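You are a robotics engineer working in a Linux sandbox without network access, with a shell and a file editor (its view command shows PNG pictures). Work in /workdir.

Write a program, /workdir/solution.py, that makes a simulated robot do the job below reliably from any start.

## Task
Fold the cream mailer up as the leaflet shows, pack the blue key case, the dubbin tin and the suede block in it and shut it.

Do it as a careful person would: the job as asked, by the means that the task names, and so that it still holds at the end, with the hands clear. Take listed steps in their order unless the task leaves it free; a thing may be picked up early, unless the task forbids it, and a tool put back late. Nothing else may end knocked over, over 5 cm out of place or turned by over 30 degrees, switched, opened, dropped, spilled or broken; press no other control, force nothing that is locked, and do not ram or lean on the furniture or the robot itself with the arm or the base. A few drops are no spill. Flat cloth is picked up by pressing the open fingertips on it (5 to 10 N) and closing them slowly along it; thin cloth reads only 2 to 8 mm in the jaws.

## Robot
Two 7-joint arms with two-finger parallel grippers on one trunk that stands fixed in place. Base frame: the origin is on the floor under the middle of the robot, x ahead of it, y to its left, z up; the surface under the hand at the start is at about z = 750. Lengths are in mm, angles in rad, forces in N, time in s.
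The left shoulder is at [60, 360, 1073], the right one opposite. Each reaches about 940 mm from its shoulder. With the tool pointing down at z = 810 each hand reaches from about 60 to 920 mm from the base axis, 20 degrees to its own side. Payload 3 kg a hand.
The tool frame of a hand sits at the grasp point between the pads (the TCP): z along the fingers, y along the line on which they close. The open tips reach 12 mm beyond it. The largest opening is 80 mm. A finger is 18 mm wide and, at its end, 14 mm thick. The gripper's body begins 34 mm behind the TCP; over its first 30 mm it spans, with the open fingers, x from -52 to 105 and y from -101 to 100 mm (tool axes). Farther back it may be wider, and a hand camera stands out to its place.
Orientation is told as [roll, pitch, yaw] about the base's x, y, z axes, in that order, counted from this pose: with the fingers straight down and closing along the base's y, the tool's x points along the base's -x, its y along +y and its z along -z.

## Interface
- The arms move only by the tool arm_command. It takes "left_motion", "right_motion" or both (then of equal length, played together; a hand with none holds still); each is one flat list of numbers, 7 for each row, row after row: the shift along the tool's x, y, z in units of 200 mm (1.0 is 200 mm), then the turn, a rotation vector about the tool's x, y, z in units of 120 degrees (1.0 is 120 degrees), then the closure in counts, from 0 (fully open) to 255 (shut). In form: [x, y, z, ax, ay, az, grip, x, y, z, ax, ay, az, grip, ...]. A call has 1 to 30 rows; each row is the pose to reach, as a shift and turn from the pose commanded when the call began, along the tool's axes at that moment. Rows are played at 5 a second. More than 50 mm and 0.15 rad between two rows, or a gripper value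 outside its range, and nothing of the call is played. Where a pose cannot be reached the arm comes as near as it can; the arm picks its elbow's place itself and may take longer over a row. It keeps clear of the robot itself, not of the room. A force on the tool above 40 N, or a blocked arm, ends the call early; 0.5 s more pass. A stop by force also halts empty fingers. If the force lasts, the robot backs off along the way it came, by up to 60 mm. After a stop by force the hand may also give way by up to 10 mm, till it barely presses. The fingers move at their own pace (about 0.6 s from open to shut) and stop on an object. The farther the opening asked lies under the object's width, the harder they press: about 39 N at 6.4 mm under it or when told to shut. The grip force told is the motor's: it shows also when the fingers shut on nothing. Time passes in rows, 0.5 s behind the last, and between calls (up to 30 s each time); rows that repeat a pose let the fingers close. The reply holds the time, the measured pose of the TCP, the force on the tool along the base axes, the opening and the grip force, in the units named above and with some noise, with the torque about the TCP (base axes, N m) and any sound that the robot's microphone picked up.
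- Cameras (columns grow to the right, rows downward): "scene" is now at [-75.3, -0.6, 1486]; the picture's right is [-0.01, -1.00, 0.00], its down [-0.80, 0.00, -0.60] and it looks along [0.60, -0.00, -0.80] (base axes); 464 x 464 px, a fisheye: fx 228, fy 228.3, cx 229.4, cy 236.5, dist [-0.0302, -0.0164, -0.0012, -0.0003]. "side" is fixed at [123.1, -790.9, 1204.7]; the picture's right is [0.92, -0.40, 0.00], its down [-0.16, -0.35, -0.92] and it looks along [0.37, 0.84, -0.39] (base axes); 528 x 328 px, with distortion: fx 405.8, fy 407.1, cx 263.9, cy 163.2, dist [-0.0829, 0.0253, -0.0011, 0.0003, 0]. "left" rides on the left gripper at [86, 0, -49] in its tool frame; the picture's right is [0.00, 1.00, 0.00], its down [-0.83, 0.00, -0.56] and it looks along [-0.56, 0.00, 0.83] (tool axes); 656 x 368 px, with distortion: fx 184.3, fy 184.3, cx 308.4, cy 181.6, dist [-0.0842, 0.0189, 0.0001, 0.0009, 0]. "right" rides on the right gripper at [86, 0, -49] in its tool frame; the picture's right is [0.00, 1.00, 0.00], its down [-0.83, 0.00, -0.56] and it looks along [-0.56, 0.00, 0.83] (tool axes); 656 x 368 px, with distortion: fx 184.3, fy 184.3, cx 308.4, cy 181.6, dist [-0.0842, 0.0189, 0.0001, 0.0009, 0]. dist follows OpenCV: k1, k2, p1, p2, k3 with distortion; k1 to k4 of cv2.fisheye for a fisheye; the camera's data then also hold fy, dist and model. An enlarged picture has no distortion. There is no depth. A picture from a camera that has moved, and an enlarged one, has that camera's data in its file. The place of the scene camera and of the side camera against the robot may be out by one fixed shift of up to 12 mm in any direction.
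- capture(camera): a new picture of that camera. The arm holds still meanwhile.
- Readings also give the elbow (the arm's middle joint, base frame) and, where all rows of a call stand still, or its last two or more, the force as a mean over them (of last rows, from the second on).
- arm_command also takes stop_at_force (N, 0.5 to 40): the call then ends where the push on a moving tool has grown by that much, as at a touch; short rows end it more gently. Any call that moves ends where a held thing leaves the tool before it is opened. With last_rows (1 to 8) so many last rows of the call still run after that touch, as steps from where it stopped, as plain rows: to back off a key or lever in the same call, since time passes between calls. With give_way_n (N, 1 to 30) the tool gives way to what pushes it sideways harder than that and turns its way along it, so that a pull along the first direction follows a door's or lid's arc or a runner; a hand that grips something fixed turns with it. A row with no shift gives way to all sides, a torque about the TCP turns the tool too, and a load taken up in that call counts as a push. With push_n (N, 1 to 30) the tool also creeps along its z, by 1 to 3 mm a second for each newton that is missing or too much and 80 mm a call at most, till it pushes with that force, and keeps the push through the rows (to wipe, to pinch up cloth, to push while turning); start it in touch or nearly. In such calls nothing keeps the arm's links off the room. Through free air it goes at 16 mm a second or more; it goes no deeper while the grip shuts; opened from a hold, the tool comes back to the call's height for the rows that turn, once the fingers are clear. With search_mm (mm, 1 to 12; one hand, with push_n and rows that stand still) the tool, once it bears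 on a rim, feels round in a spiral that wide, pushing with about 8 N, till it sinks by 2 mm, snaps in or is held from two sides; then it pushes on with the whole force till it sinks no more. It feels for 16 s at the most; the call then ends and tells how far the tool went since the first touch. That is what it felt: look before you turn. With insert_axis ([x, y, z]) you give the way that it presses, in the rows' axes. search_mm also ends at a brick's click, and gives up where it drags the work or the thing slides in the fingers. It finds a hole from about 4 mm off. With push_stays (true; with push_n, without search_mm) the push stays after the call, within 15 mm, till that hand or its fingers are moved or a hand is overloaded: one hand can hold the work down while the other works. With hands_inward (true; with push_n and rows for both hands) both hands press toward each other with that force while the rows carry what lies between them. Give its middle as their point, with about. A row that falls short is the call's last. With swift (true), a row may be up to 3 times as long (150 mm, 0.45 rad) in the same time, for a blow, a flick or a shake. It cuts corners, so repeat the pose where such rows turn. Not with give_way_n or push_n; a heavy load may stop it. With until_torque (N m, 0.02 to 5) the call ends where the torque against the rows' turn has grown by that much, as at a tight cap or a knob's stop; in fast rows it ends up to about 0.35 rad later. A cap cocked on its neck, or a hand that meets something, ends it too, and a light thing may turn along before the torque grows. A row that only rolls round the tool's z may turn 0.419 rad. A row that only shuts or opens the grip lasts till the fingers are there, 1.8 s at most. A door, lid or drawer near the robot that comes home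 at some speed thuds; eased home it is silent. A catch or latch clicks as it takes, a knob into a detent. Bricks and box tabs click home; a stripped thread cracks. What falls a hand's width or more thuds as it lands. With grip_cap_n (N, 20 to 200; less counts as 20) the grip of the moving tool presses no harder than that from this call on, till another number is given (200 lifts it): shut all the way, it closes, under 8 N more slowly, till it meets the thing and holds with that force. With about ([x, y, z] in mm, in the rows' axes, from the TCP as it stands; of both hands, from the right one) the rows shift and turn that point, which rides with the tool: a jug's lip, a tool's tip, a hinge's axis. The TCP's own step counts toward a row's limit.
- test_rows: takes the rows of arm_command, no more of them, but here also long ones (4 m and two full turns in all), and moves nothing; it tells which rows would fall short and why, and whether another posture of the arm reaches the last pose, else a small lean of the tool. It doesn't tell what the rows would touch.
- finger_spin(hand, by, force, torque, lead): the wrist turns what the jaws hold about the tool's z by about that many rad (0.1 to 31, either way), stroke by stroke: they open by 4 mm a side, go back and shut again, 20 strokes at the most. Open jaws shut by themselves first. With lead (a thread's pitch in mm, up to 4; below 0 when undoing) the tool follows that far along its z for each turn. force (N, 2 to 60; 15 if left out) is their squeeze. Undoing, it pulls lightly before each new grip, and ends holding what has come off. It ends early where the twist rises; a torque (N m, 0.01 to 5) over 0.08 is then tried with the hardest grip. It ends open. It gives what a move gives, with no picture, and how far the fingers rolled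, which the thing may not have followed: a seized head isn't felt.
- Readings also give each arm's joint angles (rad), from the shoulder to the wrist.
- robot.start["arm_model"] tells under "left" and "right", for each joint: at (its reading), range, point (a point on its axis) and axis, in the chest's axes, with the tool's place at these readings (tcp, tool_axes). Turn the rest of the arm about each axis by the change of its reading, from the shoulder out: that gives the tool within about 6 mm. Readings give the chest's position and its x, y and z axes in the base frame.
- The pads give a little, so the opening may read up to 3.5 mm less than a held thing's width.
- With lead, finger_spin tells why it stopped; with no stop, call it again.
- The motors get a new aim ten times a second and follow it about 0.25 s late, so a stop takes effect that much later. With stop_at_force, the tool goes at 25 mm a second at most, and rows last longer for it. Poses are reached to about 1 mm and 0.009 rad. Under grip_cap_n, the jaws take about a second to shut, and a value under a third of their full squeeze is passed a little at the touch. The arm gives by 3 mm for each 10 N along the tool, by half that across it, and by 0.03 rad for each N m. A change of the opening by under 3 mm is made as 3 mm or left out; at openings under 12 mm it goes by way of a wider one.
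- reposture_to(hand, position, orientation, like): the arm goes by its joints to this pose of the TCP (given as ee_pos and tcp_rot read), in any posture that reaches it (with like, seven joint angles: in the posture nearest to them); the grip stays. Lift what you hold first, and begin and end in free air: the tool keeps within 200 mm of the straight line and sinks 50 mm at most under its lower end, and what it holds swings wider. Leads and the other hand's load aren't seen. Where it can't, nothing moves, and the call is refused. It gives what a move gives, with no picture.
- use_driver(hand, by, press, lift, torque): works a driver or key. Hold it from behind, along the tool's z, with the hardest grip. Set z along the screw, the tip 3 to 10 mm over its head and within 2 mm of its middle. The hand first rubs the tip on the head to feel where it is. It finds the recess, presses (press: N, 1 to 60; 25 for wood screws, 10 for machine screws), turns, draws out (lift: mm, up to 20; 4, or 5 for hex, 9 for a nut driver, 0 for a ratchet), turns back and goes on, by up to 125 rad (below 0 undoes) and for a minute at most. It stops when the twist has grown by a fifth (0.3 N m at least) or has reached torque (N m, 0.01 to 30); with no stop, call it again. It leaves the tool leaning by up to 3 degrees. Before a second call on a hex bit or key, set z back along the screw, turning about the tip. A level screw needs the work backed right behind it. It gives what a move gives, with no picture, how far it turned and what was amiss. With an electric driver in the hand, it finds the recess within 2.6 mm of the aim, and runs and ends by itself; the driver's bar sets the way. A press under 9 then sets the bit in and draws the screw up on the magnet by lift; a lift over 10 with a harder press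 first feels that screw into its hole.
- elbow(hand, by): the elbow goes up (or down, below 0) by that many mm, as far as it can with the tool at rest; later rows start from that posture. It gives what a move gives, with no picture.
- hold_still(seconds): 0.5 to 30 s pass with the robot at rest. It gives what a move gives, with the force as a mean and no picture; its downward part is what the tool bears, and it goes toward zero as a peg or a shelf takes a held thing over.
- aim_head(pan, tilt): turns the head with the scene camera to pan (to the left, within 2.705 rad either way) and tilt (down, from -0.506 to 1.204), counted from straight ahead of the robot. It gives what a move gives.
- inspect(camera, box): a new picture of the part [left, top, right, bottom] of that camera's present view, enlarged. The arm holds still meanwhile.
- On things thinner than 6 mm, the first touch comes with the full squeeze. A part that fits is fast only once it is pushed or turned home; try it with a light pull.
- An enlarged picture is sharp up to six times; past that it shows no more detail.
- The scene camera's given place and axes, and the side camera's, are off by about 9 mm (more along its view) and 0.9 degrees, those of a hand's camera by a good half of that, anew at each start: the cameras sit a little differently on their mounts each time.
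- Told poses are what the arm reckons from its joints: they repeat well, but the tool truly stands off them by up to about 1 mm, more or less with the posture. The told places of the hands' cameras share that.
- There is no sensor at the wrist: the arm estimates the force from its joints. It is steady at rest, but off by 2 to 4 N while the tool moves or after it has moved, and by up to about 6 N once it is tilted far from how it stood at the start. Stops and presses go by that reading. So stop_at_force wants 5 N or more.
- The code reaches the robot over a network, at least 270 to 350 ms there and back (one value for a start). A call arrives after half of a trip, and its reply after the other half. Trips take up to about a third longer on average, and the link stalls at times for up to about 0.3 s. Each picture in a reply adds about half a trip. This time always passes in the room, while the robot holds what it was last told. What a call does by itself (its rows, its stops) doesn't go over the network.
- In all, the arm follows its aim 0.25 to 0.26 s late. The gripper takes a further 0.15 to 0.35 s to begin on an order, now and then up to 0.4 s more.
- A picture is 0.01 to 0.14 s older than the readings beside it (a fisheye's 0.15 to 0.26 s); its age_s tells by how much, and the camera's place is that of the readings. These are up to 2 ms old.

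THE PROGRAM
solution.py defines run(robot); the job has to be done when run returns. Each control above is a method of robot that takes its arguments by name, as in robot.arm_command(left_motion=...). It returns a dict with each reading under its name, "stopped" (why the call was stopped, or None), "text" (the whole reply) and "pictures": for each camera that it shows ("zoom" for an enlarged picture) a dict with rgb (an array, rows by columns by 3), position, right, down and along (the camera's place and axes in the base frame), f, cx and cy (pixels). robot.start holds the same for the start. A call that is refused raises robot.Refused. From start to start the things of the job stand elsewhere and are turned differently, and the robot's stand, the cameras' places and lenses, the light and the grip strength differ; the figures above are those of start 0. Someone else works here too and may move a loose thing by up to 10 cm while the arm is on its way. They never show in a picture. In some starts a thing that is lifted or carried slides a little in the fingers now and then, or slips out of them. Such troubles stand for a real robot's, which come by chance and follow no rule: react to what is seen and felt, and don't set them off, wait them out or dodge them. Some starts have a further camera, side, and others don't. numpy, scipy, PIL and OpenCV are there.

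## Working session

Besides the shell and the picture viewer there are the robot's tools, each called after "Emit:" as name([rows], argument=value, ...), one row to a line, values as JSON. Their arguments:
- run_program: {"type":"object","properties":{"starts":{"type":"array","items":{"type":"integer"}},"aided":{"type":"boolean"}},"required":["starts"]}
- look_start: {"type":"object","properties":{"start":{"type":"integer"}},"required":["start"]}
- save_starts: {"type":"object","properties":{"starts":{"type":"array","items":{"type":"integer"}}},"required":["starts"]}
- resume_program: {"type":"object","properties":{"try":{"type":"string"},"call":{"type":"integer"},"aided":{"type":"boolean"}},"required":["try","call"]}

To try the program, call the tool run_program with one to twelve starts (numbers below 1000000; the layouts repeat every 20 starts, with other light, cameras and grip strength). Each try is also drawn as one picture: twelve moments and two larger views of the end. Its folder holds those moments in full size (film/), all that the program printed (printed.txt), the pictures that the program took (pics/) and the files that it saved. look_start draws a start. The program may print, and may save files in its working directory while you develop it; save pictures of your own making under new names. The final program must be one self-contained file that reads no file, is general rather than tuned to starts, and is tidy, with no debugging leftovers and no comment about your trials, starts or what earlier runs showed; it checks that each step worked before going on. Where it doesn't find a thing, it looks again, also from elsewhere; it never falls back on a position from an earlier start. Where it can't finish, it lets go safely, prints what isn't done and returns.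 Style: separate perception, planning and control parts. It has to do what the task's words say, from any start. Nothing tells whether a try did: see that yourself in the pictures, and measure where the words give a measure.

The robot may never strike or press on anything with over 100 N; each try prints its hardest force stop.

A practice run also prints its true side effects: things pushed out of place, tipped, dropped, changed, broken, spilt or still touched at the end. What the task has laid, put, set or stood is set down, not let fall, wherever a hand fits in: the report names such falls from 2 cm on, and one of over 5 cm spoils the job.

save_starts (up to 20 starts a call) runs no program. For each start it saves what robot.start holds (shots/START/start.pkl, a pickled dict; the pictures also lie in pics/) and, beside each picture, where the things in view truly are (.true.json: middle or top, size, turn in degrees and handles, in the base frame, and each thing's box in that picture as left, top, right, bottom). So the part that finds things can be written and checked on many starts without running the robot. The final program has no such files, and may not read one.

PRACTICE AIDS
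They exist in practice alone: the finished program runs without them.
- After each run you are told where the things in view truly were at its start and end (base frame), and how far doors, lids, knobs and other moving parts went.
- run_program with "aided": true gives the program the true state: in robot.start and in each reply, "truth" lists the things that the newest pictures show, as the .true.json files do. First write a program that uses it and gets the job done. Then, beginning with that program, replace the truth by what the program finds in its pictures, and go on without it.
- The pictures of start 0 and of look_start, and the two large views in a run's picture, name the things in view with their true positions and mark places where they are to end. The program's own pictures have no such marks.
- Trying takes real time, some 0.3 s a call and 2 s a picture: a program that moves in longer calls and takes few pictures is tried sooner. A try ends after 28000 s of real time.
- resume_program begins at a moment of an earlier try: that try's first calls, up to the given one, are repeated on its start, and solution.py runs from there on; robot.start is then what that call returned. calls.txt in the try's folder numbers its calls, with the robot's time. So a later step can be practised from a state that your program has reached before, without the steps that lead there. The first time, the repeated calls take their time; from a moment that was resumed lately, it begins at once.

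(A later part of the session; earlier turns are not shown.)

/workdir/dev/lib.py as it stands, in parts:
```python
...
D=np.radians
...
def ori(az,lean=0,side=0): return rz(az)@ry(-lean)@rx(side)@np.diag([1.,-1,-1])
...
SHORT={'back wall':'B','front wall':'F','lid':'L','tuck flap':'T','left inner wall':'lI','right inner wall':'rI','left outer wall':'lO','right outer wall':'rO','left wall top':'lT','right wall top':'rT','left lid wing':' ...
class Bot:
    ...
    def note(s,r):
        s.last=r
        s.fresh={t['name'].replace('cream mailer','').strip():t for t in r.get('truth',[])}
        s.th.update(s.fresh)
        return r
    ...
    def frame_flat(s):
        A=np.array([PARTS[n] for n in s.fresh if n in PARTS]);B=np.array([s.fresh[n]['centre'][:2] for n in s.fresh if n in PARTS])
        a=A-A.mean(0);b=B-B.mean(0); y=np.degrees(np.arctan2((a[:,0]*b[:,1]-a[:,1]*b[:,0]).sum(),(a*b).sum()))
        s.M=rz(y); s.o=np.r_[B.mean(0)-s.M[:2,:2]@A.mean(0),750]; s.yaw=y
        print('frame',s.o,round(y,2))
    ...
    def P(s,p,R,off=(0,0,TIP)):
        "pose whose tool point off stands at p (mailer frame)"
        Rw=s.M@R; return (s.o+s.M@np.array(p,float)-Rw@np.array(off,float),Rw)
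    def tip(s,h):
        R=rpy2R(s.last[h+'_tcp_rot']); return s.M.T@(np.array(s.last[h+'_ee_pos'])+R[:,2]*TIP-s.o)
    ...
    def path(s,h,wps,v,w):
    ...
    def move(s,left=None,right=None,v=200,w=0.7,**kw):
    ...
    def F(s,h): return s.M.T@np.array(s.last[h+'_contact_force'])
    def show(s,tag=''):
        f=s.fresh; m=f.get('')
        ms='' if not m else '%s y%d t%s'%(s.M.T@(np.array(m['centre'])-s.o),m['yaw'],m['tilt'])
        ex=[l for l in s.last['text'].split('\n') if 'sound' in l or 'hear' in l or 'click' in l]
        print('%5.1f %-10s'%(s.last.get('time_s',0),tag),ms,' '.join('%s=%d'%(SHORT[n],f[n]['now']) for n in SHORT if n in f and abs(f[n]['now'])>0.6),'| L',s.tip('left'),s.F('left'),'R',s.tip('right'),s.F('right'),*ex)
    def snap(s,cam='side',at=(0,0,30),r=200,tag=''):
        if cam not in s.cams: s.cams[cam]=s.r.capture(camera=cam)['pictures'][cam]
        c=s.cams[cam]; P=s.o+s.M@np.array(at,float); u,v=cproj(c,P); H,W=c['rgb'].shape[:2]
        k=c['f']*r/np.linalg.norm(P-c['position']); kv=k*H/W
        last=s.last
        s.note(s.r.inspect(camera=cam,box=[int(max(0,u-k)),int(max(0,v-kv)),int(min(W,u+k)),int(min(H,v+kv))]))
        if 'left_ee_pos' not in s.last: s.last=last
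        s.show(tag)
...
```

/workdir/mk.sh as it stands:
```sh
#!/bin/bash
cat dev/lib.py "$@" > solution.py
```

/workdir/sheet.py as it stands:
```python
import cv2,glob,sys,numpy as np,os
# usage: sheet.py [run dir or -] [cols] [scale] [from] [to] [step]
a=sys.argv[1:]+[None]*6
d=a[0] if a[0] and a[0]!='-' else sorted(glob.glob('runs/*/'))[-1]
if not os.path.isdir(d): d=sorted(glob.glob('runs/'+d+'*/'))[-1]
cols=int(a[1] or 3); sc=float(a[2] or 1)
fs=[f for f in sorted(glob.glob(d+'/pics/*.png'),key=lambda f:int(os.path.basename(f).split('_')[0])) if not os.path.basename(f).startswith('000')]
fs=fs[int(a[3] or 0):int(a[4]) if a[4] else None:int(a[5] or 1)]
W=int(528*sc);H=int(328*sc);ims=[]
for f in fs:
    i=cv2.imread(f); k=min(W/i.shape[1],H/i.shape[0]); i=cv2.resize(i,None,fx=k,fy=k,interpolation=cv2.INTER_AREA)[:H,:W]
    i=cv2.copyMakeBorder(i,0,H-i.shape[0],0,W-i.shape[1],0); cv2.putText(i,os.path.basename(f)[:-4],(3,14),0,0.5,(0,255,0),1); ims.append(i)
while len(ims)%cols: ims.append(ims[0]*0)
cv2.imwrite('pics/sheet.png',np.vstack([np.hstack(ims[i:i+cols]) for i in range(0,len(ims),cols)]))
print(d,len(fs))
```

Emit:
run_program(starts=[17], aided=true)

```text
start 17: the program ran to its end; ended at 29 s after 22 calls; force stops 0; side effects: mailer front is still touched; picture: runs/006_start17/film.png
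truly, at the start (base frame, mm): cream mailer middle [403.0, 3.0, 751.0], turned -91.0 degrees; blue key case middle [623.0, 300.0, 758.0], turned -105.0 degrees; cream mailer inside top [407.0, 3.0, 753.0], turned -91.0 degrees; dubbin tin middle [423.0, -266.0, 758.0], turned 6.0 degrees; suede block middle [618.0, -174.0, 758.0], turned -155.0 degrees; cream mailer left back ear middle [490.0, 117.0, 751.0], turned to 0.0 degrees (shut 90.0, open 0.0); cream mailer left inner wall middle [405.0, 194.0, 751.0], turned to 0.0 degrees (shut 90.0, open 0.0); cream mailer left wall top middle [404.0, 161.0, 751.0], turned to 0.0 degrees (shut 90.0, open 0.0); cream mailer left outer wall middle [404.0, 127.0, 751.0], turned to -0.0 degrees (shut 90.0, open 0.0); cream mailer left lid wing middle [577.0, 105.0, 751.0], turned to 0.0 degrees (shut 90.0, open 0.0); cream mailer back wall middle [490.0, 2.0, 751.0], turned to -0.0 degrees (shut 90.0, open 0.0); cream mailer left front ear middle [318.0, 118.0, 751.0], turned to -0.0 degrees (shut 90.0, open 0.0); cream mailer lid middle [575.0, 1.0, 751.0], turned to -0.0 degrees (shut 90.0, open 0.0); cream mailer tuck flap middle [657.0, 0.0, 751.0], turned to -0.0 degrees (shut 90.0, open 0.0); leaflet middle [775.0, -69.0, 895.0], turned -100.0 degrees; cream mailer front wall middle [316.0, 4.0, 751.0], turned to 0.0 degrees (shut 90.0, open 0.0)
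truly, at the end (base frame, mm): cream mailer middle [404.0, 4.0, 752.0], turned -91.0 degrees; blue key case middle [623.0, 300.0, 758.0], turned -105.0 degrees; cream mailer inside top [408.0, 4.0, 753.0], turned -91.0 degrees; dubbin tin middle [423.0, -266.0, 758.0], turned 6.0 degrees; suede block middle [618.0, -174.0, 758.0], turned -155.0 degrees; cream mailer front wall middle [317.0, 5.0, 751.0], turned to 0.0 degrees (shut 90.0, open 0.0); cream mailer right front ear middle [316.0, -110.0, 752.0], turned to 0.8 degrees (shut 90.0, open 0.0); cream mailer right wall top middle [402.0, -154.0, 752.0], turned to -0.0 degrees (shut 90.0, open 0.0); cream mailer right outer wall middle [402.0, -120.0, 752.0], turned to 0.0 degrees (shut 90.0, open 0.0); cream mailer right inner wall middle [401.0, -187.0, 752.0], turned to -0.0 degrees (shut 90.0, open 0.0); cream mailer left front ear middle [320.0, 120.0, 752.0], turned to 0.0 degrees (shut 90.0, open 0.0); cream mailer left outer wall middle [405.0, 128.0, 752.0], turned to 0.0 degrees (shut 90.0, open 0.0); cream mailer back wall middle [491.0, 3.0, 752.0], turned to -0.0 degrees (shut 90.0, open 0.0); cream mailer right back ear middle [488.0, -112.0, 752.0], turned to 0.0 degrees (shut 90.0, open 0.0); cream mailer left wall top middle [406.0, 162.0, 752.0], turned to -0.0 degrees (shut 90.0, open 0.0); cream mailer left back ear middle [491.0, 118.0, 752.0], turned to 0.0 degrees (shut 90.0, open 0.0)
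truly, parts that move: cream mailer left back ear turns from 90 (shut) to 0 (open) degrees: 0 at the start, 0 to 0 on the way, 0 at the end; cream mailer left inner wall turns from 90 (shut) to 0 (open) degrees: 0 at the start, 0 to 0 on the way, 0 at the end; cream mailer left wall top turns from 90 (shut) to 0 (open) degrees: 0 at the start, 0 to 0 on the way, -0 at the end; cream mailer left outer wall turns from 90 (shut) to 0 (open) degrees: -0 at the start, -0 to -0 on the way, 0 at the end; cream mailer left lid wing turns from 90 (shut) to 0 (open) degrees: 0 at the start, 0 to 0 on the way, 0 at the end; cream mailer back wall turns from 90 (shut) to 0 (open) degrees: -0 at the start, -0 to -0 on the way, -0 at the end; cream mailer left front ear turns from 90 (shut) to 0 (open) degrees: -0 at the start, -0 to -0 on the way, 0 at the end; cream mailer lid turns from 90 (shut) to 0 (open) degrees: -0 at the start, -0 to -0 on the way, -0 at the end
 leant on something, up to 5 N']
  9.2 above      [-0.2  0.2  1. ] y-91 t0  | L [ 28.1 -79.4  12.2] [-1.1 -0.1 -0.9] R [164.1 -84.9  14.8] [0.7 0.6 0.1]
 10.5 z 3        [-0.2  0.2  1. ] y-91 t0  | L [ 27.7 -80.3  10.6] [-0.6 -0.1 -0.1] R [156.  -85.5   2. ] [-0.2  1.4 -0.9]
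 11.6 z 2        [-0.2  0.2  1. ] y-91 t0  | L [ 28.1 -80.5   9.5] [-1.2 -0.6  0.3] R [156.1 -85.3   2.1] [-0.   0.8 -0.2]
 12.6 z 1        [-0.2  0.2  1. ] y-91 t0  | L [ 27.8 -80.2   8.4] [-1.4 -0.7  0. ] R [155.7 -85.3   0.7] [-0.5  0.7 -0.7]
 13.7 z 0        [-0.2  0.2  1. ] y-91 t0  | L [ 27.7 -80.5   7.9] [-1.1 -1.3  2.7] R [155.6 -85.4   0.3] [ 0.5 -0.4  3.8]
 14.8 z -1       [-0.2  0.2  1. ] y-91 t0  | L [ 27.7 -80.5   7.8] [-1.4 -0.6  2.7] R [155.5 -85.3   0.3] [-0.6  0.4  4.6]
 15.8 z -2       [-0.2  0.2  1. ] y-91 t0  | L [ 27.7 -80.5   7.7] [-1.2 -0.8  4.9] R [155.5 -85.3   0.3] [-0.4  1.2  9.5]
 16.8 up         [-0.2  0.2  1. ] y-91 t0  | L [ 27.7 -80.5   7.7] [-1.9 -1.2  5.8] R [155.7 -85.5   0.3] [-1.   0.7  1.7]
 16.8 ready      [-0.2  0.2  1. ] y-91 t0  | L [ 27.7 -80.5   7.7] [-1.9 -1.2  5.8] R [155.7 -85.5   0.3] [-1.   0.7  1.7]
 19.0 in 150     [-0.2  0.2  1. ] y-91 t0  | L [ 27.5 -80.5   7.7] [-2.7 -1.2  6.3] R [151.2 -85.3   0.4] [3.9 2.4 0.8]
 20.1 in 149     [-0.2  0.2  1. ] y-91 t0  | L [ 27.2 -80.4   7.8] [-3.4 -0.6  6.1] R [150.7 -85.1   0.4] [4.8 1.1 1.3]
 21.1 in 148     [-0.2  0.2  1. ] y-91 t0  | L [ 27.2 -80.1   7.6] [-4.7 -1.6  6.5] R [150.5 -85.    0.3] [6.2 0.6 1.6]
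 22.1 in 147     [-1.2  0.2  1. ] y-91 t0  | L [ 27.  -79.8   7.6] [-4.8 -1.2  5.3] R [149.3 -85.1   0.2] [5.9 1.2 2.1]
 23.3 lift 2     [-1.2  0.2  1. ] y-91 t0 rf=2 | L [ 27.  -79.8   7.6] [-4.7 -0.8  5.3] R [149.5 -85.2   2.1] [5.7 1.9 0.5]
 24.4 lift 4     [-1.2  1.2  2. ] y-91 t0 rf=2 | L [ 26.9 -79.8   7.6] [-5.1 -0.9  5.3] R [149.  -85.2   4.4] [ 4.6  2.1 -0.9]
 25.5 lift 7     [-1.2  1.2  1. ] y-91 t0 rf=0 | L [ 27.3 -79.6   7.6] [-3.5 -0.7  5.1] R [146.4 -84.9   7.2] [0.9 2.5 0.2]
 26.5 lift 10    [-1.2  1.2  2. ] y-91 t0 rf=0 | L [ 27.5 -79.6   7.6] [-3.4 -0.6  5.4] R [145.6 -85.2  10.8] [-1.5  1.4 -0.1]
 27.6 lift 15    [-1.2  1.2  2. ] y-91 t0 rf=0 | L [ 27.5 -79.6   7.6] [-3.3 -0.6  5.3] R [144.6 -85.8  14.7] [-1.5  2.5 -2. ]
 28.6 lift 20    [-1.2  1.2  2. ] y-91 t0 rf=0 | L [ 27.5 -79.6   7.6] [-3.7 -0.7  5.7] R [142.6 -85.4  20.6] [ 1.2  2.1 -1.2]
 28.6 lifted     [-1.2  1.2  2. ] y-91 t0 rf=0 | L [ 27.5 -79.6   7.6] [-3.7 -0.7  5.7] R [142.6 -85.4  20.6] [ 1.2  2.1 -1.2]
```

```bash
cd /workdir; python3 sheet.py
```

```text
runs/006_start17/ 3
```

View /workdir/pics/sheet.png

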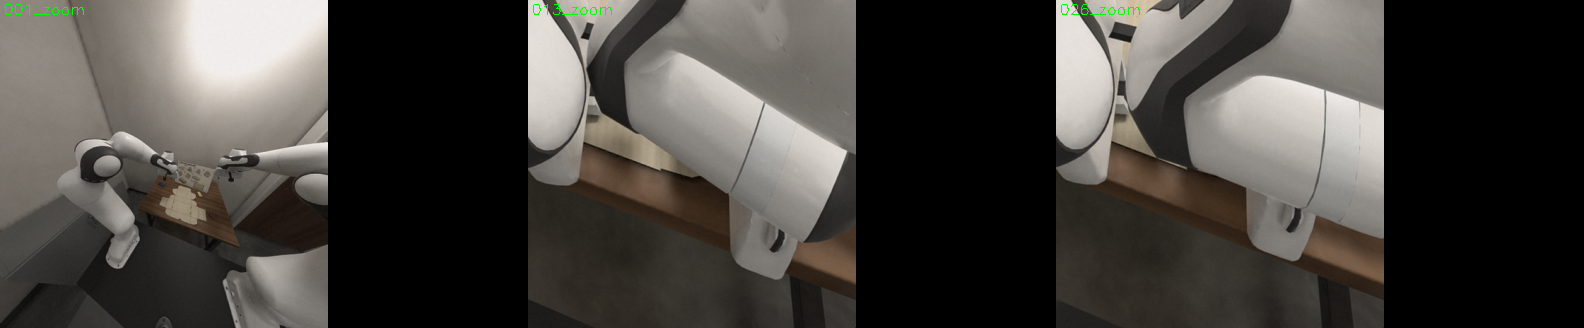

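```bash
cd /workdir; head -5 runs/006_start17/printed.txt; cat > dev/e1.py <<'E'
def lift(b,R,off,tag,y=-85,pre=2.5,z=0.3):
    b.move(right=[b.P((152,y,25),R,off),b.P((147,y,3),R,off)])
    b.move(right=[b.P((146,y,z),R,off)]); b.show(tag)
    b.move(right=[b.P((141.5-pre,y,z),R,off)]); b.show('in')
    for dz in (2,4,8,16):
        x=90+np.sqrt((51.5-pre)**2-dz**2)
        b.move(right=[b.P((x,y,z+dz),R,off)]); b.show('lift %d'%dz)
        if dz==2: b.snap('right',at=(140,y,3),r=25); b.cams.pop('right'); b.snap('scene',at=(100,-60,0),r=100)
    b.move(right=[b.P((152,y,25),R,off)]); b.show('off')
def run(robot):
    b=Bot(robot); b.snap('scene',r=330); b.frame_flat(); b.cams.pop('right')
    RL=ori(-90,0,-15); RR=ori(-90,0)
    b.move(left=[b.P((-80,-80,120),RL)+(0,)],right=[b.P((250,-82,120),RR)+(0,)])
    RL=ori(180,-20)
    b.move(left=[b.P((-70,-80,10),RL,(9,0,12))])
    b.move(left=[b.P((-70,-80,-1.5),RL,(9,0,12))],v=30); b.show('hold')
    # tool y for az -90 is -X
    lift(b,ori(-90),(0,14,12),'back face',pre=3)
    b.move(right=[80.,80.])
    lift(b,ori(-90,0,4),(0,-40,12),'pad',pre=3,z=1.0)
    lift(b,ori(-90,0,-4),(0,54,12),'back open',pre=3,z=0.3)
E
./mk.sh dev/e1.py; python3 -c "
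import sys; sys.path.insert(0,'dev')
from lib import *
print(ori(-90,0,4)@[0,80,0], ori(-90,0,-4)@[0,-80,0])"
```

```text
  0.0            [403.   3.   1.] y-91 t0  | L [499.  184.4 241.7] [0. 0. 0.] R [ 614.5 -319.   282. ] [0. 0. 0.]
frame [402.8   2.8 750. ] -90.61
  !! right err 12.7 None ['right hand out of reach, approached as far as the arm can: row 4 (row 4: the arm would meet the other arm; short by 12.0 mm and 0.0 rad)', 'the left forearm leant on something, up to 5 N']
  9.2 above      [-0.2  0.2  1. ] y-91 t0  | L [ 28.1 -79.4  12.2] [-1.1 -0.1 -0.9] R [164.1 -84.9  14.8] [0.7 0.6 0.1]
 10.5 z 3        [-0.2  0.2  1. ] y-91 t0  | L [ 27.7 -80.3  10.6] [-0.6 -0.1 -0.1] R [156.  -85.5   2. ] [-0.2  1.4 -0.9]
[-79.8  -0.   -5.6] [79.8  0.  -5.6]
```

```bash
cd /workdir; python3 - <<'E'
s=open('dev/e1.py').read()
s=s.replace("""    b.move(right=[80.,80.])
    lift(b,ori(-90,0,4),(0,-40,12),'pad',pre=3,z=1.0)
    lift(b,ori(-90,0,-4),(0,54,12),'back open',pre=3,z=0.3)""","""    lift(b,ori(0,-4),(-9,0,12),'side lean',pre=3,z=1.3)
    b.move(right=[80.,80.])
    lift(b,ori(-90,0,-4),(0,-40,12),'pad',pre=3,z=1.2)""")
open('dev/e1.py','w').write(s)
E
./mk.sh dev/e1.py
```

```text
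(no output)
```

Emit:
run_program(starts=[17], aided=true)

```text
start 17: the program ran to its end; ended at 47 s after 38 calls; force stops 0; side effects: mailer front is still touched; picture: runs/007_start17/film.png
truly, at the start (base frame, mm): cream mailer middle [403.0, 3.0, 751.0], turned -91.0 degrees; blue key case middle [623.0, 300.0, 758.0], turned -105.0 degrees; cream mailer inside top [407.0, 3.0, 753.0], turned -91.0 degrees; dubbin tin middle [423.0, -266.0, 758.0], turned 6.0 degrees; suede block middle [618.0, -174.0, 758.0], turned -155.0 degrees; cream mailer left back ear middle [490.0, 117.0, 751.0], turned to 0.0 degrees (shut 90.0, open 0.0); cream mailer left inner wall middle [405.0, 194.0, 751.0], turned to 0.0 degrees (shut 90.0, open 0.0); cream mailer left wall top middle [404.0, 161.0, 751.0], turned to 0.0 degrees (shut 90.0, open 0.0); cream mailer left outer wall middle [404.0, 127.0, 751.0], turned to -0.0 degrees (shut 90.0, open 0.0); cream mailer left lid wing middle [577.0, 105.0, 751.0], turned to 0.0 degrees (shut 90.0, open 0.0); cream mailer back wall middle [490.0, 2.0, 751.0], turned to -0.0 degrees (shut 90.0, open 0.0); cream mailer left front ear middle [318.0, 118.0, 751.0], turned to -0.0 degrees (shut 90.0, open 0.0); cream mailer lid middle [575.0, 1.0, 751.0], turned to -0.0 degrees (shut 90.0, open 0.0); cream mailer tuck flap middle [657.0, 0.0, 751.0], turned to -0.0 degrees (shut 90.0, open 0.0); leaflet middle [775.0, -69.0, 895.0], turned -100.0 degrees; cream mailer front wall middle [316.0, 4.0, 751.0], turned to 0.0 degrees (shut 90.0, open 0.0)
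truly, at the end (base frame, mm): cream mailer middle [402.0, 3.0, 752.0], turned -91.0 degrees; blue key case middle [623.0, 300.0, 758.0], turned -105.0 degrees; cream mailer inside top [406.0, 3.0, 753.0], turned -91.0 degrees; dubbin tin middle [423.0, -266.0, 758.0], turned 6.0 degrees; suede block middle [618.0, -174.0, 758.0], turned -155.0 degrees; cream mailer right front ear middle [315.0, -111.0, 753.0], turned to 4.6 degrees (shut 90.0, open 0.0); cream mailer left front ear middle [318.0, 119.0, 751.0], turned to 0.0 degrees (shut 90.0, open 0.0); cream mailer front wall middle [316.0, 4.0, 751.0], turned to 0.0 degrees (shut 90.0, open 0.0); cream mailer right outer wall middle [401.0, -121.0, 752.0], turned to -0.0 degrees (shut 90.0, open 0.0); cream mailer left outer wall middle [404.0, 127.0, 752.0], turned to 0.0 degrees (shut 90.0, open 0.0); cream mailer right wall top middle [400.0, -155.0, 752.0], turned to -0.0 degrees (shut 90.0, open 0.0); cream mailer right inner wall middle [400.0, -188.0, 752.0], turned to -0.0 degrees (shut 90.0, open 0.0); cream mailer left wall top middle [404.0, 161.0, 752.0], turned to -0.0 degrees (shut 90.0, open 0.0); cream mailer left inner wall middle [405.0, 194.0, 752.0], turned to -0.0 degrees (shut 90.0, open 0.0); cream mailer left back ear middle [489.0, 117.0, 752.0], turned to 0.0 degrees (shut 90.0, open 0.0); cream mailer right back ear middle [487.0, -113.0, 752.0], turned to 0.0 degrees (shut 90.0, open 0.0)
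truly, parts that move: cream mailer left back ear turns from 90 (shut) to 0 (open) degrees: 0 at the start, 0 to 0 on the way, 0 at the end; cream mailer left inner wall turns from 90 (shut) to 0 (open) degrees: 0 at the start, 0 to 0 on the way, -0 at the end; cream mailer left wall top turns from 90 (shut) to 0 (open) degrees: 0 at the start, 0 to 0 on the way, -0 at the end; cream mailer left outer wall turns from 90 (shut) to 0 (open) degrees: -0 at the start, -0 to -0 on the way, 0 at the end; cream mailer left lid wing turns from 90 (shut) to 0 (open) degrees: 0 at the start, 0 to 0 on the way, 0 at the end; cream mailer back wall turns from 90 (shut) to 0 (open) degrees: -0 at the start, -0 to -0 on the way, -0 at the end; cream mailer left front ear turns from 90 (shut) to 0 (open) degrees: -0 at the start, -0 to -0 on the way, 0 at the end; cream mailer lid turns from 90 (shut) to 0 (open) degrees: -0 at the start, -0 to -0 on the way, -0 at the end
y-91 t0 rf=16 | L [-62.6 -79.5   6. ] [-4.8  1.1 14.1] R [152.4 -85.4  16.1] [7.1 3.1 0.6]
 20.0 off        [-0.2 -0.8  2. ] y-91 t0 rf=1 | L [-62.5 -79.5   6. ] [-4.8  1.2 14.3] R [166.2 -85.2  25. ] [-0.9  1.3 -0.6]
 24.5 side lean  [-0.2 -0.8  2. ] y-91 t0 rf=1 | L [-62.4 -79.5   6. ] [-3.7  2.  12.5] R [154.8 -85.7   0.8] [ 1.  -4.2 12.9]
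 25.6 in         [-0.2 -0.8  2. ] y-91 t0 rf=1 | L [-62.4 -79.5   6. ] [-5.2  1.3 13.8] R [150.7 -85.5   0.9] [6.8 1.4 1.3]
 26.6 lift 2     [-0.2 -0.8  2. ] y-91 t0 rf=1 | L [-62.5 -79.5   6. ] [-5.1  1.3 14. ] R [150.7 -85.6   2.4] [ 7.1  2.5 -0.3]
 26.6            [-0.2 -0.8  2. ] y-91 t0 rf=1 | L [-62.5 -79.5   6. ] [-5.1  1.3 14. ] R [150.7 -85.6   2.4] [ 7.1  2.5 -0.3]
 26.6            [-0.2 -0.8  2. ] y-91 t0 rf=1 | L [-62.5 -79.5   6. ] [-5.1  1.3 14. ] R [150.7 -85.6   2.4] [ 7.1  2.5 -0.3]
 29.2 lift 4     [-0.2 -0.8  2. ] y-91 t0 rf=2 | L [-62.6 -79.5   6. ] [-5.   1.3 14. ] R [150.6 -85.8   4.2] [ 7.8  1.4 -0.1]
 30.3 lift 8     [-0.2 -0.8  2. ] y-91 t0 rf=4 | L [-62.5 -79.6   6. ] [-4.4  1.6 13.5] R [146.7 -85.    8.2] [-0.3  1.1  1.2]
 31.3 lift 16    [-0.2 -0.8  2. ] y-91 t0 rf=4 | L [-62.5 -79.6   6. ] [-4.8  1.4 13.8] R [145.  -85.8  15.7] [ 1.   0.8 -0.4]
 32.4 off        [-0.2 -0.8  2. ] y-91 t0 rf=4 | L [-62.5 -79.6   6. ] [-4.6  0.9 14.6] R [160.4 -85.7  24.1] [-0.2  1.5 -0.9]
 38.7 pad        [-0.2 -0.8  2. ] y-91 t0 rf=4 | L [-62.4 -79.6   6. ] [-4.1  1.1 13.6] R [106.1 -85.2   4. ] [ 0.5  0.5 -1. ]
 39.8 in         [-0.2 -0.8  2. ] y-91 t0 rf=3 | L [-62.5 -79.6   6. ] [-5.   1.1 13.9] R [101.5 -84.9   3.7] [ 9.1  0.8 -0.1]
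 40.8 lift 2     [-0.2 -0.8  2. ] y-91 t0 rf=5 | L [-62.5 -79.6   6. ] [-4.8  1.2 13.9] R [101.5 -84.9   5.4] [10.1  1.2 -0.2]
 40.8            [-0.2 -0.8  2. ] y-91 t0 rf=5 | L [-62.5 -79.6   6. ] [-4.8  1.2 13.9] R [101.5 -84.9   5.4] [10.1  1.2 -0.2]
 40.8            [-0.2 -0.8  2. ] y-91 t0 rf=5 | L [-62.5 -79.6   6. ] [-4.8  1.2 13.9] R [101.5 -84.9   5.4] [10.1  1.2 -0.2]
 43.4 lift 4     [-0.2 -0.8  2. ] y-91 t0 rf=7 | L [-62.5 -79.6   6. ] [-4.7  1.2 13.9] R [101.  -84.8   7.2] [ 8.2  0.9 -0.9]
 44.5 lift 8     [-0.2 -0.8  2. ] y-91 t0 rf=12 | L [-62.5 -79.6   6. ] [-4.9  1.3 14. ] R [100.5 -85.   11.2] [ 7.4  1.4 -0.5]
 45.5 lift 16    [-0.2 -0.8  2. ] y-91 t0 rf=21 | L [-62.4 -79.6   6. ] [-4.7  1.3 13.9] R [ 98.4 -85.1  19.1] [6.7 1.4 2.3]
 46.5 off        [-0.2 -0.8  2. ] y-91 t0 rf=4 | L [-62.4 -79.6   6. ] [-4.7  1.5 14.2] R [112.1 -85.7  27.3] [-0.9  2.5 -0.7]
```

```bash
cd /workdir; head -12 $(ls -d runs/*/ | tail -1)/printed.txt; python3 sheet.py - 3 1 1 7 2
```

```text
  0.0            [403.   3.   1.] y-91 t0  | L [499.  184.4 241.7] [0. 0. 0.] R [ 614.5 -319.   282. ] [0. 0. 0.]
frame [402.8   2.8 750. ] -90.61
  8.4 hold       [-0.2  0.2  2. ] y-91 t0  | L [-62.1 -79.3   6. ] [-4.   1.3 13.8] R [250.3 -82.2 119.8] [0.3 0.5 0. ]
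 12.1 back face  [-0.2  0.2  2. ] y-91 t0  | L [-62.1 -79.3   6. ] [-2.8  2.1 11.8] R [160.3 -85.4   0.7] [-1.4  0.7  1.5]
 13.3 in         [-0.2 -0.8  2. ] y-91 t0  | L [-62.3 -79.5   6. ] [-4.3  1.4 13.8] R [155.3 -85.7   0.8] [ 7.3 -0.9  5.7]
 14.3 lift 2     [-0.2 -0.8  2. ] y-91 t0 rf=1 | L [-62.3 -79.5   6. ] [-4.5  1.2 14.1] R [155.1 -85.7   1.9] [ 6.8  0.8 -0.4]
 14.3            [-0.2 -0.8  2. ] y-91 t0 rf=1 | L [-62.3 -79.5   6. ] [-4.5  1.2 14.1] R [155.1 -85.7   1.9] [ 6.8  0.8 -0.4]
 14.3            [-0.2 -0.8  2. ] y-91 t0 rf=1 | L [-62.3 -79.5   6. ] [-4.5  1.2 14.1] R [155.1 -85.7   1.9] [ 6.8  0.8 -0.4]
 16.9 lift 4     [-0.2 -0.8  2. ] y-91 t0 rf=3 | L [-62.3 -79.5   6. ] [-4.4  1.4 13.8] R [155.2 -85.6   3.5] [5.7 0.5 1.2]
 17.9 lift 8     [-0.2 -0.8  2. ] y-91 t0 rf=7 | L [-62.3 -79.5   6. ] [-4.7  1.4 13.9] R [154.3 -85.7   7.8] [6.9 0.2 1. ]
 19.0 lift 16    [-0.2 -0.8  2. ] y-91 t0 rf=16 | L [-62.6 -79.5   6. ] [-4.8  1.1 14.1] R [152.4 -85.4  16.1] [7.1 3.1 0.6]
 20.0 off        [-0.2 -0.8  2. ] y-91 t0 rf=1 | L [-62.5 -79.5   6. ] [-4.8  1.2 14.3] R [166.2 -85.2  25. ] [-0.9  1.3 -0.6]
runs/007_start17/ 3
```

View /workdir/pics/sheet.png

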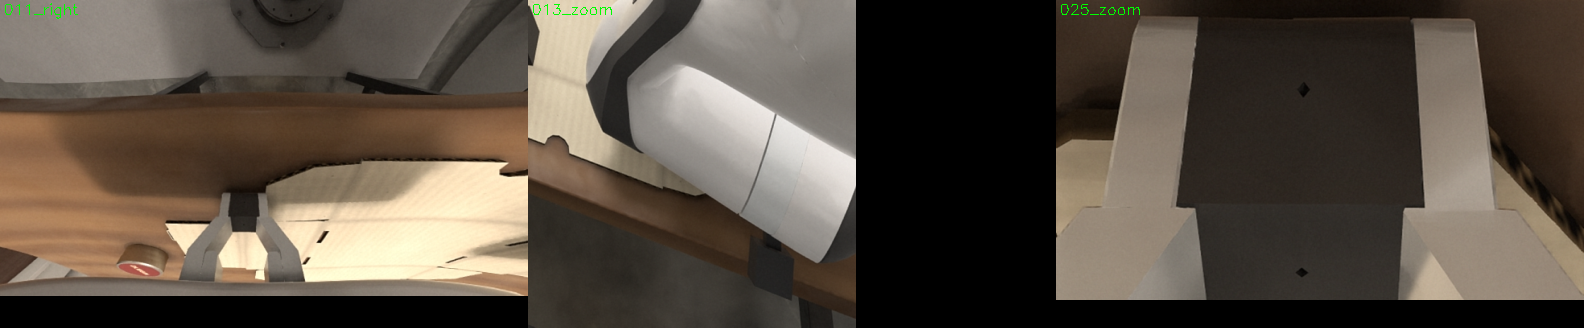

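```bash
cd /workdir; cat > dev/e1.py <<'E'
def run(robot):
    b=Bot(robot); b.snap('scene',r=330); b.frame_flat(); b.snap('scene',at=(100,-60,0),r=100)
    b.move(left=[b.P((-80,-80,120),ori(-90,0,-15))+(0,)],right=[b.P((200,-82,120),ori(-90))+(60,)])
    RL=ori(180,-20)
    b.move(left=[b.P((-70,-80,10),RL,(9,0,12))])
    b.move(left=[b.P((-70,-80,-1.5),RL,(9,0,12))],v=30); b.show('hold')
    R=ori(-90,0,-4); off=(0,-30,12); y=-85
    b.move(right=[b.P((152,y,25),R,off),b.P((146,y,3),R,off),b.P((146,y,1.2),R,off)])
    b.move(right=[b.P((139,y,1.2),R,off)]); b.show('in')
    def arc(t):
        r=49+np.clip((t-20)/40,0,1)*2
        return b.P((90+r*np.cos(D(t))+1.5*np.sin(D(t)),y,1.2+r*np.sin(D(t))-np.clip((t-40)/50,0,1)*12),R,off)
    t0=0
    for t1 in (20,40,60,75,90):
        b.move(right=[arc(t) for t in np.arange(t0+5,t1+1,5)]); t0=t1; b.show('arc %d'%t1)
    b.move(right=[b.P((150,y,45),R,off),b.P((160,y,80),R,off)]); b.show('rel')
    for i in range(3): b.note(robot.hold_still(seconds=3)); b.show('wait')
    R=ori(180,40); 
    b.move(right=[b.P((200,y,100),ori(-90))+(0,),b.P((200,y,100),ori(0,-20))])
    R=ori(0,-20); off=(-9,0,12)
    b.move(right=[b.P((150,y,10),R,off)])
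    for t1 in (90,110,130,150,170):
        ts=np.arange(40,t1+1,10)
        pts=[b.P((90+36*np.cos(D(t))+1.5*np.sin(D(t)),y,1.5+36*np.sin(D(t))-1.5*np.cos(D(t))),R,off) for t in ts]
        b.move(right=pts); b.show('push %d'%t1)
        b.move(right=pts[::-1]); b.show('rel')
        b.note(robot.hold_still(seconds=3)); b.show('wait')
    b.note(robot.hold_still(seconds=20)); b.show('wait')
E
./mk.sh dev/e1.py
```

```text
(no output)
```

Emit:
run_program(starts=[17], aided=true)

```text
start 17: the program ran to its end; ended at 106 s after 34 calls; force stops 0; side effects: mailer front is still touched; picture: runs/008_start17/film.png
truly, at the start (base frame, mm): cream mailer middle [403.0, 3.0, 751.0], turned -91.0 degrees; blue key case middle [623.0, 300.0, 758.0], turned -105.0 degrees; cream mailer inside top [407.0, 3.0, 753.0], turned -91.0 degrees; dubbin tin middle [423.0, -266.0, 758.0], turned 6.0 degrees; suede block middle [618.0, -174.0, 758.0], turned -155.0 degrees; cream mailer left back ear middle [490.0, 117.0, 751.0], turned to 0.0 degrees (shut 90.0, open 0.0); cream mailer left inner wall middle [405.0, 194.0, 751.0], turned to 0.0 degrees (shut 90.0, open 0.0); cream mailer left wall top middle [404.0, 161.0, 751.0], turned to 0.0 degrees (shut 90.0, open 0.0); cream mailer left outer wall middle [404.0, 127.0, 751.0], turned to -0.0 degrees (shut 90.0, open 0.0); cream mailer left lid wing middle [577.0, 105.0, 751.0], turned to 0.0 degrees (shut 90.0, open 0.0); cream mailer back wall middle [490.0, 2.0, 751.0], turned to -0.0 degrees (shut 90.0, open 0.0); cream mailer left front ear middle [318.0, 118.0, 751.0], turned to -0.0 degrees (shut 90.0, open 0.0); cream mailer lid middle [575.0, 1.0, 751.0], turned to -0.0 degrees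 (shut 90.0, open 0.0); cream mailer tuck flap middle [657.0, 0.0, 751.0], turned to -0.0 degrees (shut 90.0, open 0.0); leaflet middle [775.0, -69.0, 895.0], turned -100.0 degrees; cream mailer front wall middle [316.0, 4.0, 751.0], turned to 0.0 degrees (shut 90.0, open 0.0)
truly, at the end (base frame, mm): cream mailer middle [403.0, 3.0, 752.0], turned -91.0 degrees; blue key case middle [623.0, 300.0, 758.0], turned -105.0 degrees; cream mailer inside top [407.0, 3.0, 753.0], turned -91.0 degrees; dubbin tin middle [423.0, -266.0, 758.0], turned 6.0 degrees; suede block middle [618.0, -174.0, 758.0], turned -155.0 degrees; cream mailer right front ear middle [315.0, -111.0, 756.0], turned to 10.9 degrees (shut 90.0, open 0.0); cream mailer left front ear middle [319.0, 119.0, 752.0], turned to 0.0 degrees (shut 90.0, open 0.0); cream mailer front wall middle [316.0, 4.0, 751.0], turned to 0.0 degrees (shut 90.0, open 0.0); cream mailer right outer wall middle [401.0, -121.0, 752.0], turned to 0.0 degrees (shut 90.0, open 0.0); cream mailer right wall top middle [400.0, -155.0, 752.0], turned to -0.0 degrees (shut 90.0, open 0.0); cream mailer left outer wall middle [405.0, 127.0, 752.0], turned to 0.0 degrees (shut 90.0, open 0.0); cream mailer right inner wall middle [400.0, -188.0, 752.0], turned to -0.0 degrees (shut 90.0, open 0.0); cream mailer left wall top middle [405.0, 160.0, 752.0], turned to -0.0 degrees (shut 90.0, open 0.0); cream mailer left inner wall middle [406.0, 194.0, 752.0], turned to -0.0 degrees (shut 90.0, open 0.0); cream mailer right back ear middle [487.0, -114.0, 752.0], turned to -0.0 degrees (shut 90.0, open 0.0); cream mailer left back ear middle [490.0, 116.0, 752.0], turned to -0.0 degrees (shut 90.0, open 0.0)
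truly, parts that move: cream mailer left back ear turns from 90 (shut) to 0 (open) degrees: 0 at the start, 0 to 0 on the way, -0 at the end; cream mailer left inner wall turns from 90 (shut) to 0 (open) degrees: 0 at the start, 0 to 0 on the way, -0 at the end; cream mailer left wall top turns from 90 (shut) to 0 (open) degrees: 0 at the start, 0 to 0 on the way, -0 at the end; cream mailer left outer wall turns from 90 (shut) to 0 (open) degrees: -0 at the start, -0 to -0 on the way, 0 at the end; cream mailer left lid wing turns from 90 (shut) to 0 (open) degrees: 0 at the start, 0 to 0 on the way, 0 at the end; cream mailer back wall turns from 90 (shut) to 0 (open) degrees: -0 at the start, -0 to -0 on the way, -0 at the end; cream mailer left front ear turns from 90 (shut) to 0 (open) degrees: -0 at the start, -0 to -0 on the way, 0 at the end; cream mailer lid turns from 90 (shut) to 0 (open) degrees: -0 at the start, -0 to -0 on the way, -0 at the end
9 -80.4   6.1] [-2.3 -1.8 14.4] R [130.6 -85.1  81.8] [-1.   1.6 -0.2]
 24.3 wait       [-0.2  0.2  2. ] y-91 t0 rf=10 | L [-61.9 -80.4   6.1] [-1.2 -2.7 14.9] R [130.5 -85.4  81.9] [-0.6  1.2 -0.7]
 28.2 wait       [-0.2  0.2  2. ] y-91 t0 rf=10 | L [-61.9 -80.3   6.1] [-1.2 -2.6 14.9] R [130.5 -85.4  81.9] [-0.7  1.1 -0.8]
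 32.0 wait       [-0.2  0.2  2. ] y-91 t0 rf=10 | L [-61.9 -80.3   6.1] [-1.2 -2.6 14.9] R [130.5 -85.4  81.9] [-0.7  1.1 -0.6]
 39.2 push 90    [-0.2  0.2  2. ] y-91 t0 rf=10 | L [-61.9 -80.3   6.1] [-1.2 -1.7 14. ] R [100.4 -85.8  34. ] [-0.4  2.4 -0.5]
 41.2 rel        [-0.2  0.2  2. ] y-91 t0 rf=10 | L [-61.8 -80.3   6.1] [-1.3 -1.9 14.1] R [126.4 -85.6  20.8] [0.5 2.3 0.4]
 45.1 wait       [-0.2  0.2  2. ] y-91 t0 rf=10 | L [-61.8 -80.2   6.1] [-1.7 -1.6 14.3] R [127.3 -85.3  20.7] [ 0.5  2.3 -0.1]
 47.5 push 110   [-0.2  0.2  2. ] y-91 t0 rf=10 | L [-61.8 -80.2   6.1] [-1.5 -1.5 14. ] R [ 88.  -85.4  32.8] [-0.1  0.7 -0.2]
 50.0 rel        [-0.2  0.2  2. ] y-91 t0 rf=10 | L [-61.8 -80.2   6.1] [-1.9 -1.5 14.4] R [127.  -85.5  20. ] [ 0.7  1.2 -1. ]
 53.8 wait       [-0.2  0.2  2. ] y-91 t0 rf=10 | L [-61.8 -80.2   6.1] [-1.8 -1.5 14.3] R [127.3 -85.2  20.2] [ 0.9  1.8 -1.4]
 56.7 push 130   [-0.2  0.2  2. ] y-91 t0 rf=10 | L [-61.8 -80.2   6.1] [-1.8 -2.  14.7] R [ 76.9 -85.5  26.7] [ 0.5  2.5 -1.1]
 59.5 rel        [-0.2  0.2  2. ] y-91 t0 rf=10 | L [-61.8 -80.2   6.1] [-2.4 -1.9 15. ] R [127.1 -85.3  20.2] [-0.1  2.3  0.6]
 63.4 wait       [-0.2  0.2  2. ] y-91 t0 rf=10 | L [-61.8 -80.2   6.1] [-1.6 -1.3 14.3] R [127.4 -85.2  20. ] [-0.3  2.4  0.5]
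 66.6 push 150   [-0.2  0.2  2. ] y-91 t0 rf=10 | L [-61.8 -80.1   6.1] [-1.6 -1.5 14.5] R [ 68.  -85.5  17.7] [-1.1  1.9 -1.9]
 69.9 rel        [-0.2  0.2  2. ] y-91 t0 rf=10 | L [-61.8 -80.1   6.1] [-2.3 -0.9 14.1] R [126.9 -85.2  20.1] [-0.9  0.8 -2.4]
 73.7 wait       [-0.2  0.2  2. ] y-91 t0 rf=10 | L [-61.8 -80.1   6.1] [-1.6 -1.2 14.2] R [127.  -85.2  20.1] [-0.6  0.8 -2.5]
 77.3 push 170   [-0.2  0.2  2. ] y-91 t0 rf=10 | L [-61.8 -80.1   6.1] [-1.3 -1.5 14.1] R [ 64.  -85.5   6.4] [-0.1  1.8  0.2]
 81.0 rel        [-0.2  0.2  2. ] y-91 t0 rf=10 | L [-61.7 -80.1   6.1] [-2.4 -0.9 14.6] R [127.  -85.4  20.5] [-0.6  2.6 -0.2]
 84.8 wait       [-0.2  0.2  2. ] y-91 t0 rf=10 | L [-61.7 -80.1   6.1] [-1.6 -1.2 14.1] R [127.2 -85.4  20.4] [-0.6  2.6 -0.1]
105.7 wait       [-0.2  0.2  2. ] y-91 t0 rf=10 | L [-61.8 -80.    6. ] [-1.5 -1.2 14.2] R [127.2 -85.4  20.4] [-0.7  2.6 -0.1]
```

```bash
cd /workdir; head -16 $(ls -d runs/*/ | tail -1)/printed.txt
```

```text
  0.0            [403.   3.   1.] y-91 t0  | L [499.  184.4 241.7] [0. 0. 0.] R [ 614.5 -319.   282. ] [0. 0. 0.]
frame [402.8   2.8 750. ] -90.61
  0.0            [-0.2  0.2  1. ] y-91 t0  | L [-182.6   94.2  241.7] [0. 0. 0.] R [319.5 215.1 282. ] [0. 0. 0.]
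  8.1 hold       [-0.2  0.2  2. ] y-91 t0  | L [-61.5 -80.6   6.1] [-0.8 -3.  15.6] R [200.4 -82.  120. ] [1.6 1.1 0.5]
 11.2 in         [-0.2  0.2  2. ] y-91 t0  | L [-61.7 -80.5   6.1] [-1.1 -3.  14.9] R [111.2 -85.4   3.5] [5.6 2.5 1.9]
 12.9 arc 20     [-0.2  0.2  2. ] y-91 t0 rf=18 | L [-61.9 -80.4   6.1] [-1.5 -2.4 14.3] R [108.8 -85.5  19.8] [5.6 0.7 0.5]
 14.5 arc 40     [-0.2  0.2  2. ] y-91 t0 rf=10 | L [-61.9 -80.4   6.1] [-1.6 -2.8 14.8] R [ 99.4 -85.1  35. ] [0.1 1.3 0.7]
 16.2 arc 60     [-0.2  0.2  2. ] y-91 t0 rf=10 | L [-61.9 -80.4   6.1] [-1.6 -2.7 14.8] R [ 87.  -84.7  42.9] [ 0.4  1.7 -0.8]
 17.6 arc 75     [-0.2  0.2  2. ] y-91 t0 rf=10 | L [-61.9 -80.4   6.1] [-1.4 -2.9 14.9] R [ 75.2 -85.1  43.9] [-0.2  1.2 -0.6]
 19.1 arc 90     [-0.2  0.2  2. ] y-91 t0 rf=10 | L [-61.9 -80.4   6.1] [-1.2 -2.8 15.2] R [ 62.  -85.   41.9] [-0.4  2.  -0.4]
 20.5 rel        [-0.2  0.2  2. ] y-91 t0 rf=10 | L [-61.9 -80.4   6.1] [-2.3 -1.8 14.4] R [130.6 -85.1  81.8] [-1.   1.6 -0.2]
 24.3 wait       [-0.2  0.2  2. ] y-91 t0 rf=10 | L [-61.9 -80.4   6.1] [-1.2 -2.7 14.9] R [130.5 -85.4  81.9] [-0.6  1.2 -0.7]
 28.2 wait       [-0.2  0.2  2. ] y-91 t0 rf=10 | L [-61.9 -80.3   6.1] [-1.2 -2.6 14.9] R [130.5 -85.4  81.9] [-0.7  1.1 -0.8]
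 32.0 wait       [-0.2  0.2  2. ] y-91 t0 rf=10 | L [-61.9 -80.3   6.1] [-1.2 -2.6 14.9] R [130.5 -85.4  81.9] [-0.7  1.1 -0.6]
 39.2 push 90    [-0.2  0.2  2. ] y-91 t0 rf=10 | L [-61.9 -80.3   6.1] [-1.2 -1.7 14. ] R [100.4 -85.8  34. ] [-0.4  2.4 -0.5]
 41.2 rel        [-0.2  0.2  2. ] y-91 t0 rf=10 | L [-61.8 -80.3   6.1] [-1.3 -1.9 14.1] R [126.4 -85.6  20.8] [0.5 2.3 0.4]
```

```bash
cd /workdir; python3 - <<'E'
s=open('dev/lib.py').read()
a=s.index("    def show(s,tag=''):"); b=s.index("    def snap(")
s=s[:a]+'''    def show(s,tag='',hands='lr'):
        f=s.fresh; m=f.get('')
        v=lambda a:'['+' '.join('%.1f'%x for x in a)+']'; vi=lambda a:'('+' '.join('%.0f'%x for x in a)+')'
        ms='' if not m else '%s y%d t%s'%(vi(s.M.T@(np.array(m['centre'])-s.o)),m['yaw'],m['tilt'])
        ex=[l for l in s.last['text'].split('\\n') if 'sound' in l or 'hear' in l or 'click' in l or 'leant' in l]
        print('%.0f %s:'%(s.last.get('time_s',0),tag),ms,' '.join('%s=%d'%(SHORT[n],f[n]['now']) for n in SHORT if n in f and abs(f[n]['now'])>0.6),'|',*[h[0].upper()+v(s.tip(h))+vi(s.F(h)) for h in ('left','right') if h[0] in hands],*ex)
'''+s[b:]
open('dev/lib.py','w').write(s)
E
cat > dev/e1.py <<'E'
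def run(robot):
    b=Bot(robot); b.snap('scene',r=330); b.frame_flat(); b.snap('scene',at=(100,-60,0),r=100)
    b.move(left=[b.P((-80,-80,120),ori(-90,0,-15))+(0,)],right=[b.P((200,-82,120),ori(-90))+(60,)])
    RL=ori(180,-20)
    b.move(left=[b.P((-70,-80,10),RL,(9,0,12))])
    b.move(left=[b.P((-70,-80,-1.5),RL,(9,0,12))],v=30); b.show('hold')
    R=ori(-90,0,-4); off=(0,-30,12); y=-85
    b.move(right=[b.P((152,y,25),R,off),b.P((146,y,3),R,off),b.P((146,y,1.2),R,off)])
    b.move(right=[b.P((139,y,1.2),R,off)]); b.show('in')
    def arc(t,r=49,dz=0):
        return b.P((90+r*np.cos(D(t))+1.5*np.sin(D(t)),y,1.2+r*np.sin(D(t))-dz),R,off)
    t0=0
    for t1 in (20,30,40,50):
        b.move(right=[arc(t,48.5,t/30) for t in np.arange(t0+5,t1+1,5)]); t0=t1; b.show('arc %d'%t1,'r')
    b.move(right=[b.P((160,y,45),R,off)]); b.show('rel','r')
    R=ori(0,-20); off=(-9,0,12)
    b.move(right=[b.P((200,y,100),ori(-90))+(0,),b.P((200,y,100),R)])
    b.move(right=[b.P((160,y,8),R,off)])
    for t1 in (60,90,110,130,150,170):
        ts=np.arange(15,t1+1,5)
        pts=[b.P((90+(40+max(0,40-t)/2.5)*np.cos(D(t))+1.5*np.sin(D(t)),y,1.5+40*np.sin(D(t))-1.5*np.cos(D(t))-max(0,50-t)/8),R,off) for t in ts]
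        b.move(right=pts); b.show('push %d'%t1,'r')
        b.move(right=pts[::-2]); b.show('rel','r')
        b.note(robot.hold_still(seconds=3)); b.show('wait','')
    b.note(robot.hold_still(seconds=20)); b.show('wait','')
E
./mk.sh dev/e1.py
```

```text
(no output)
```

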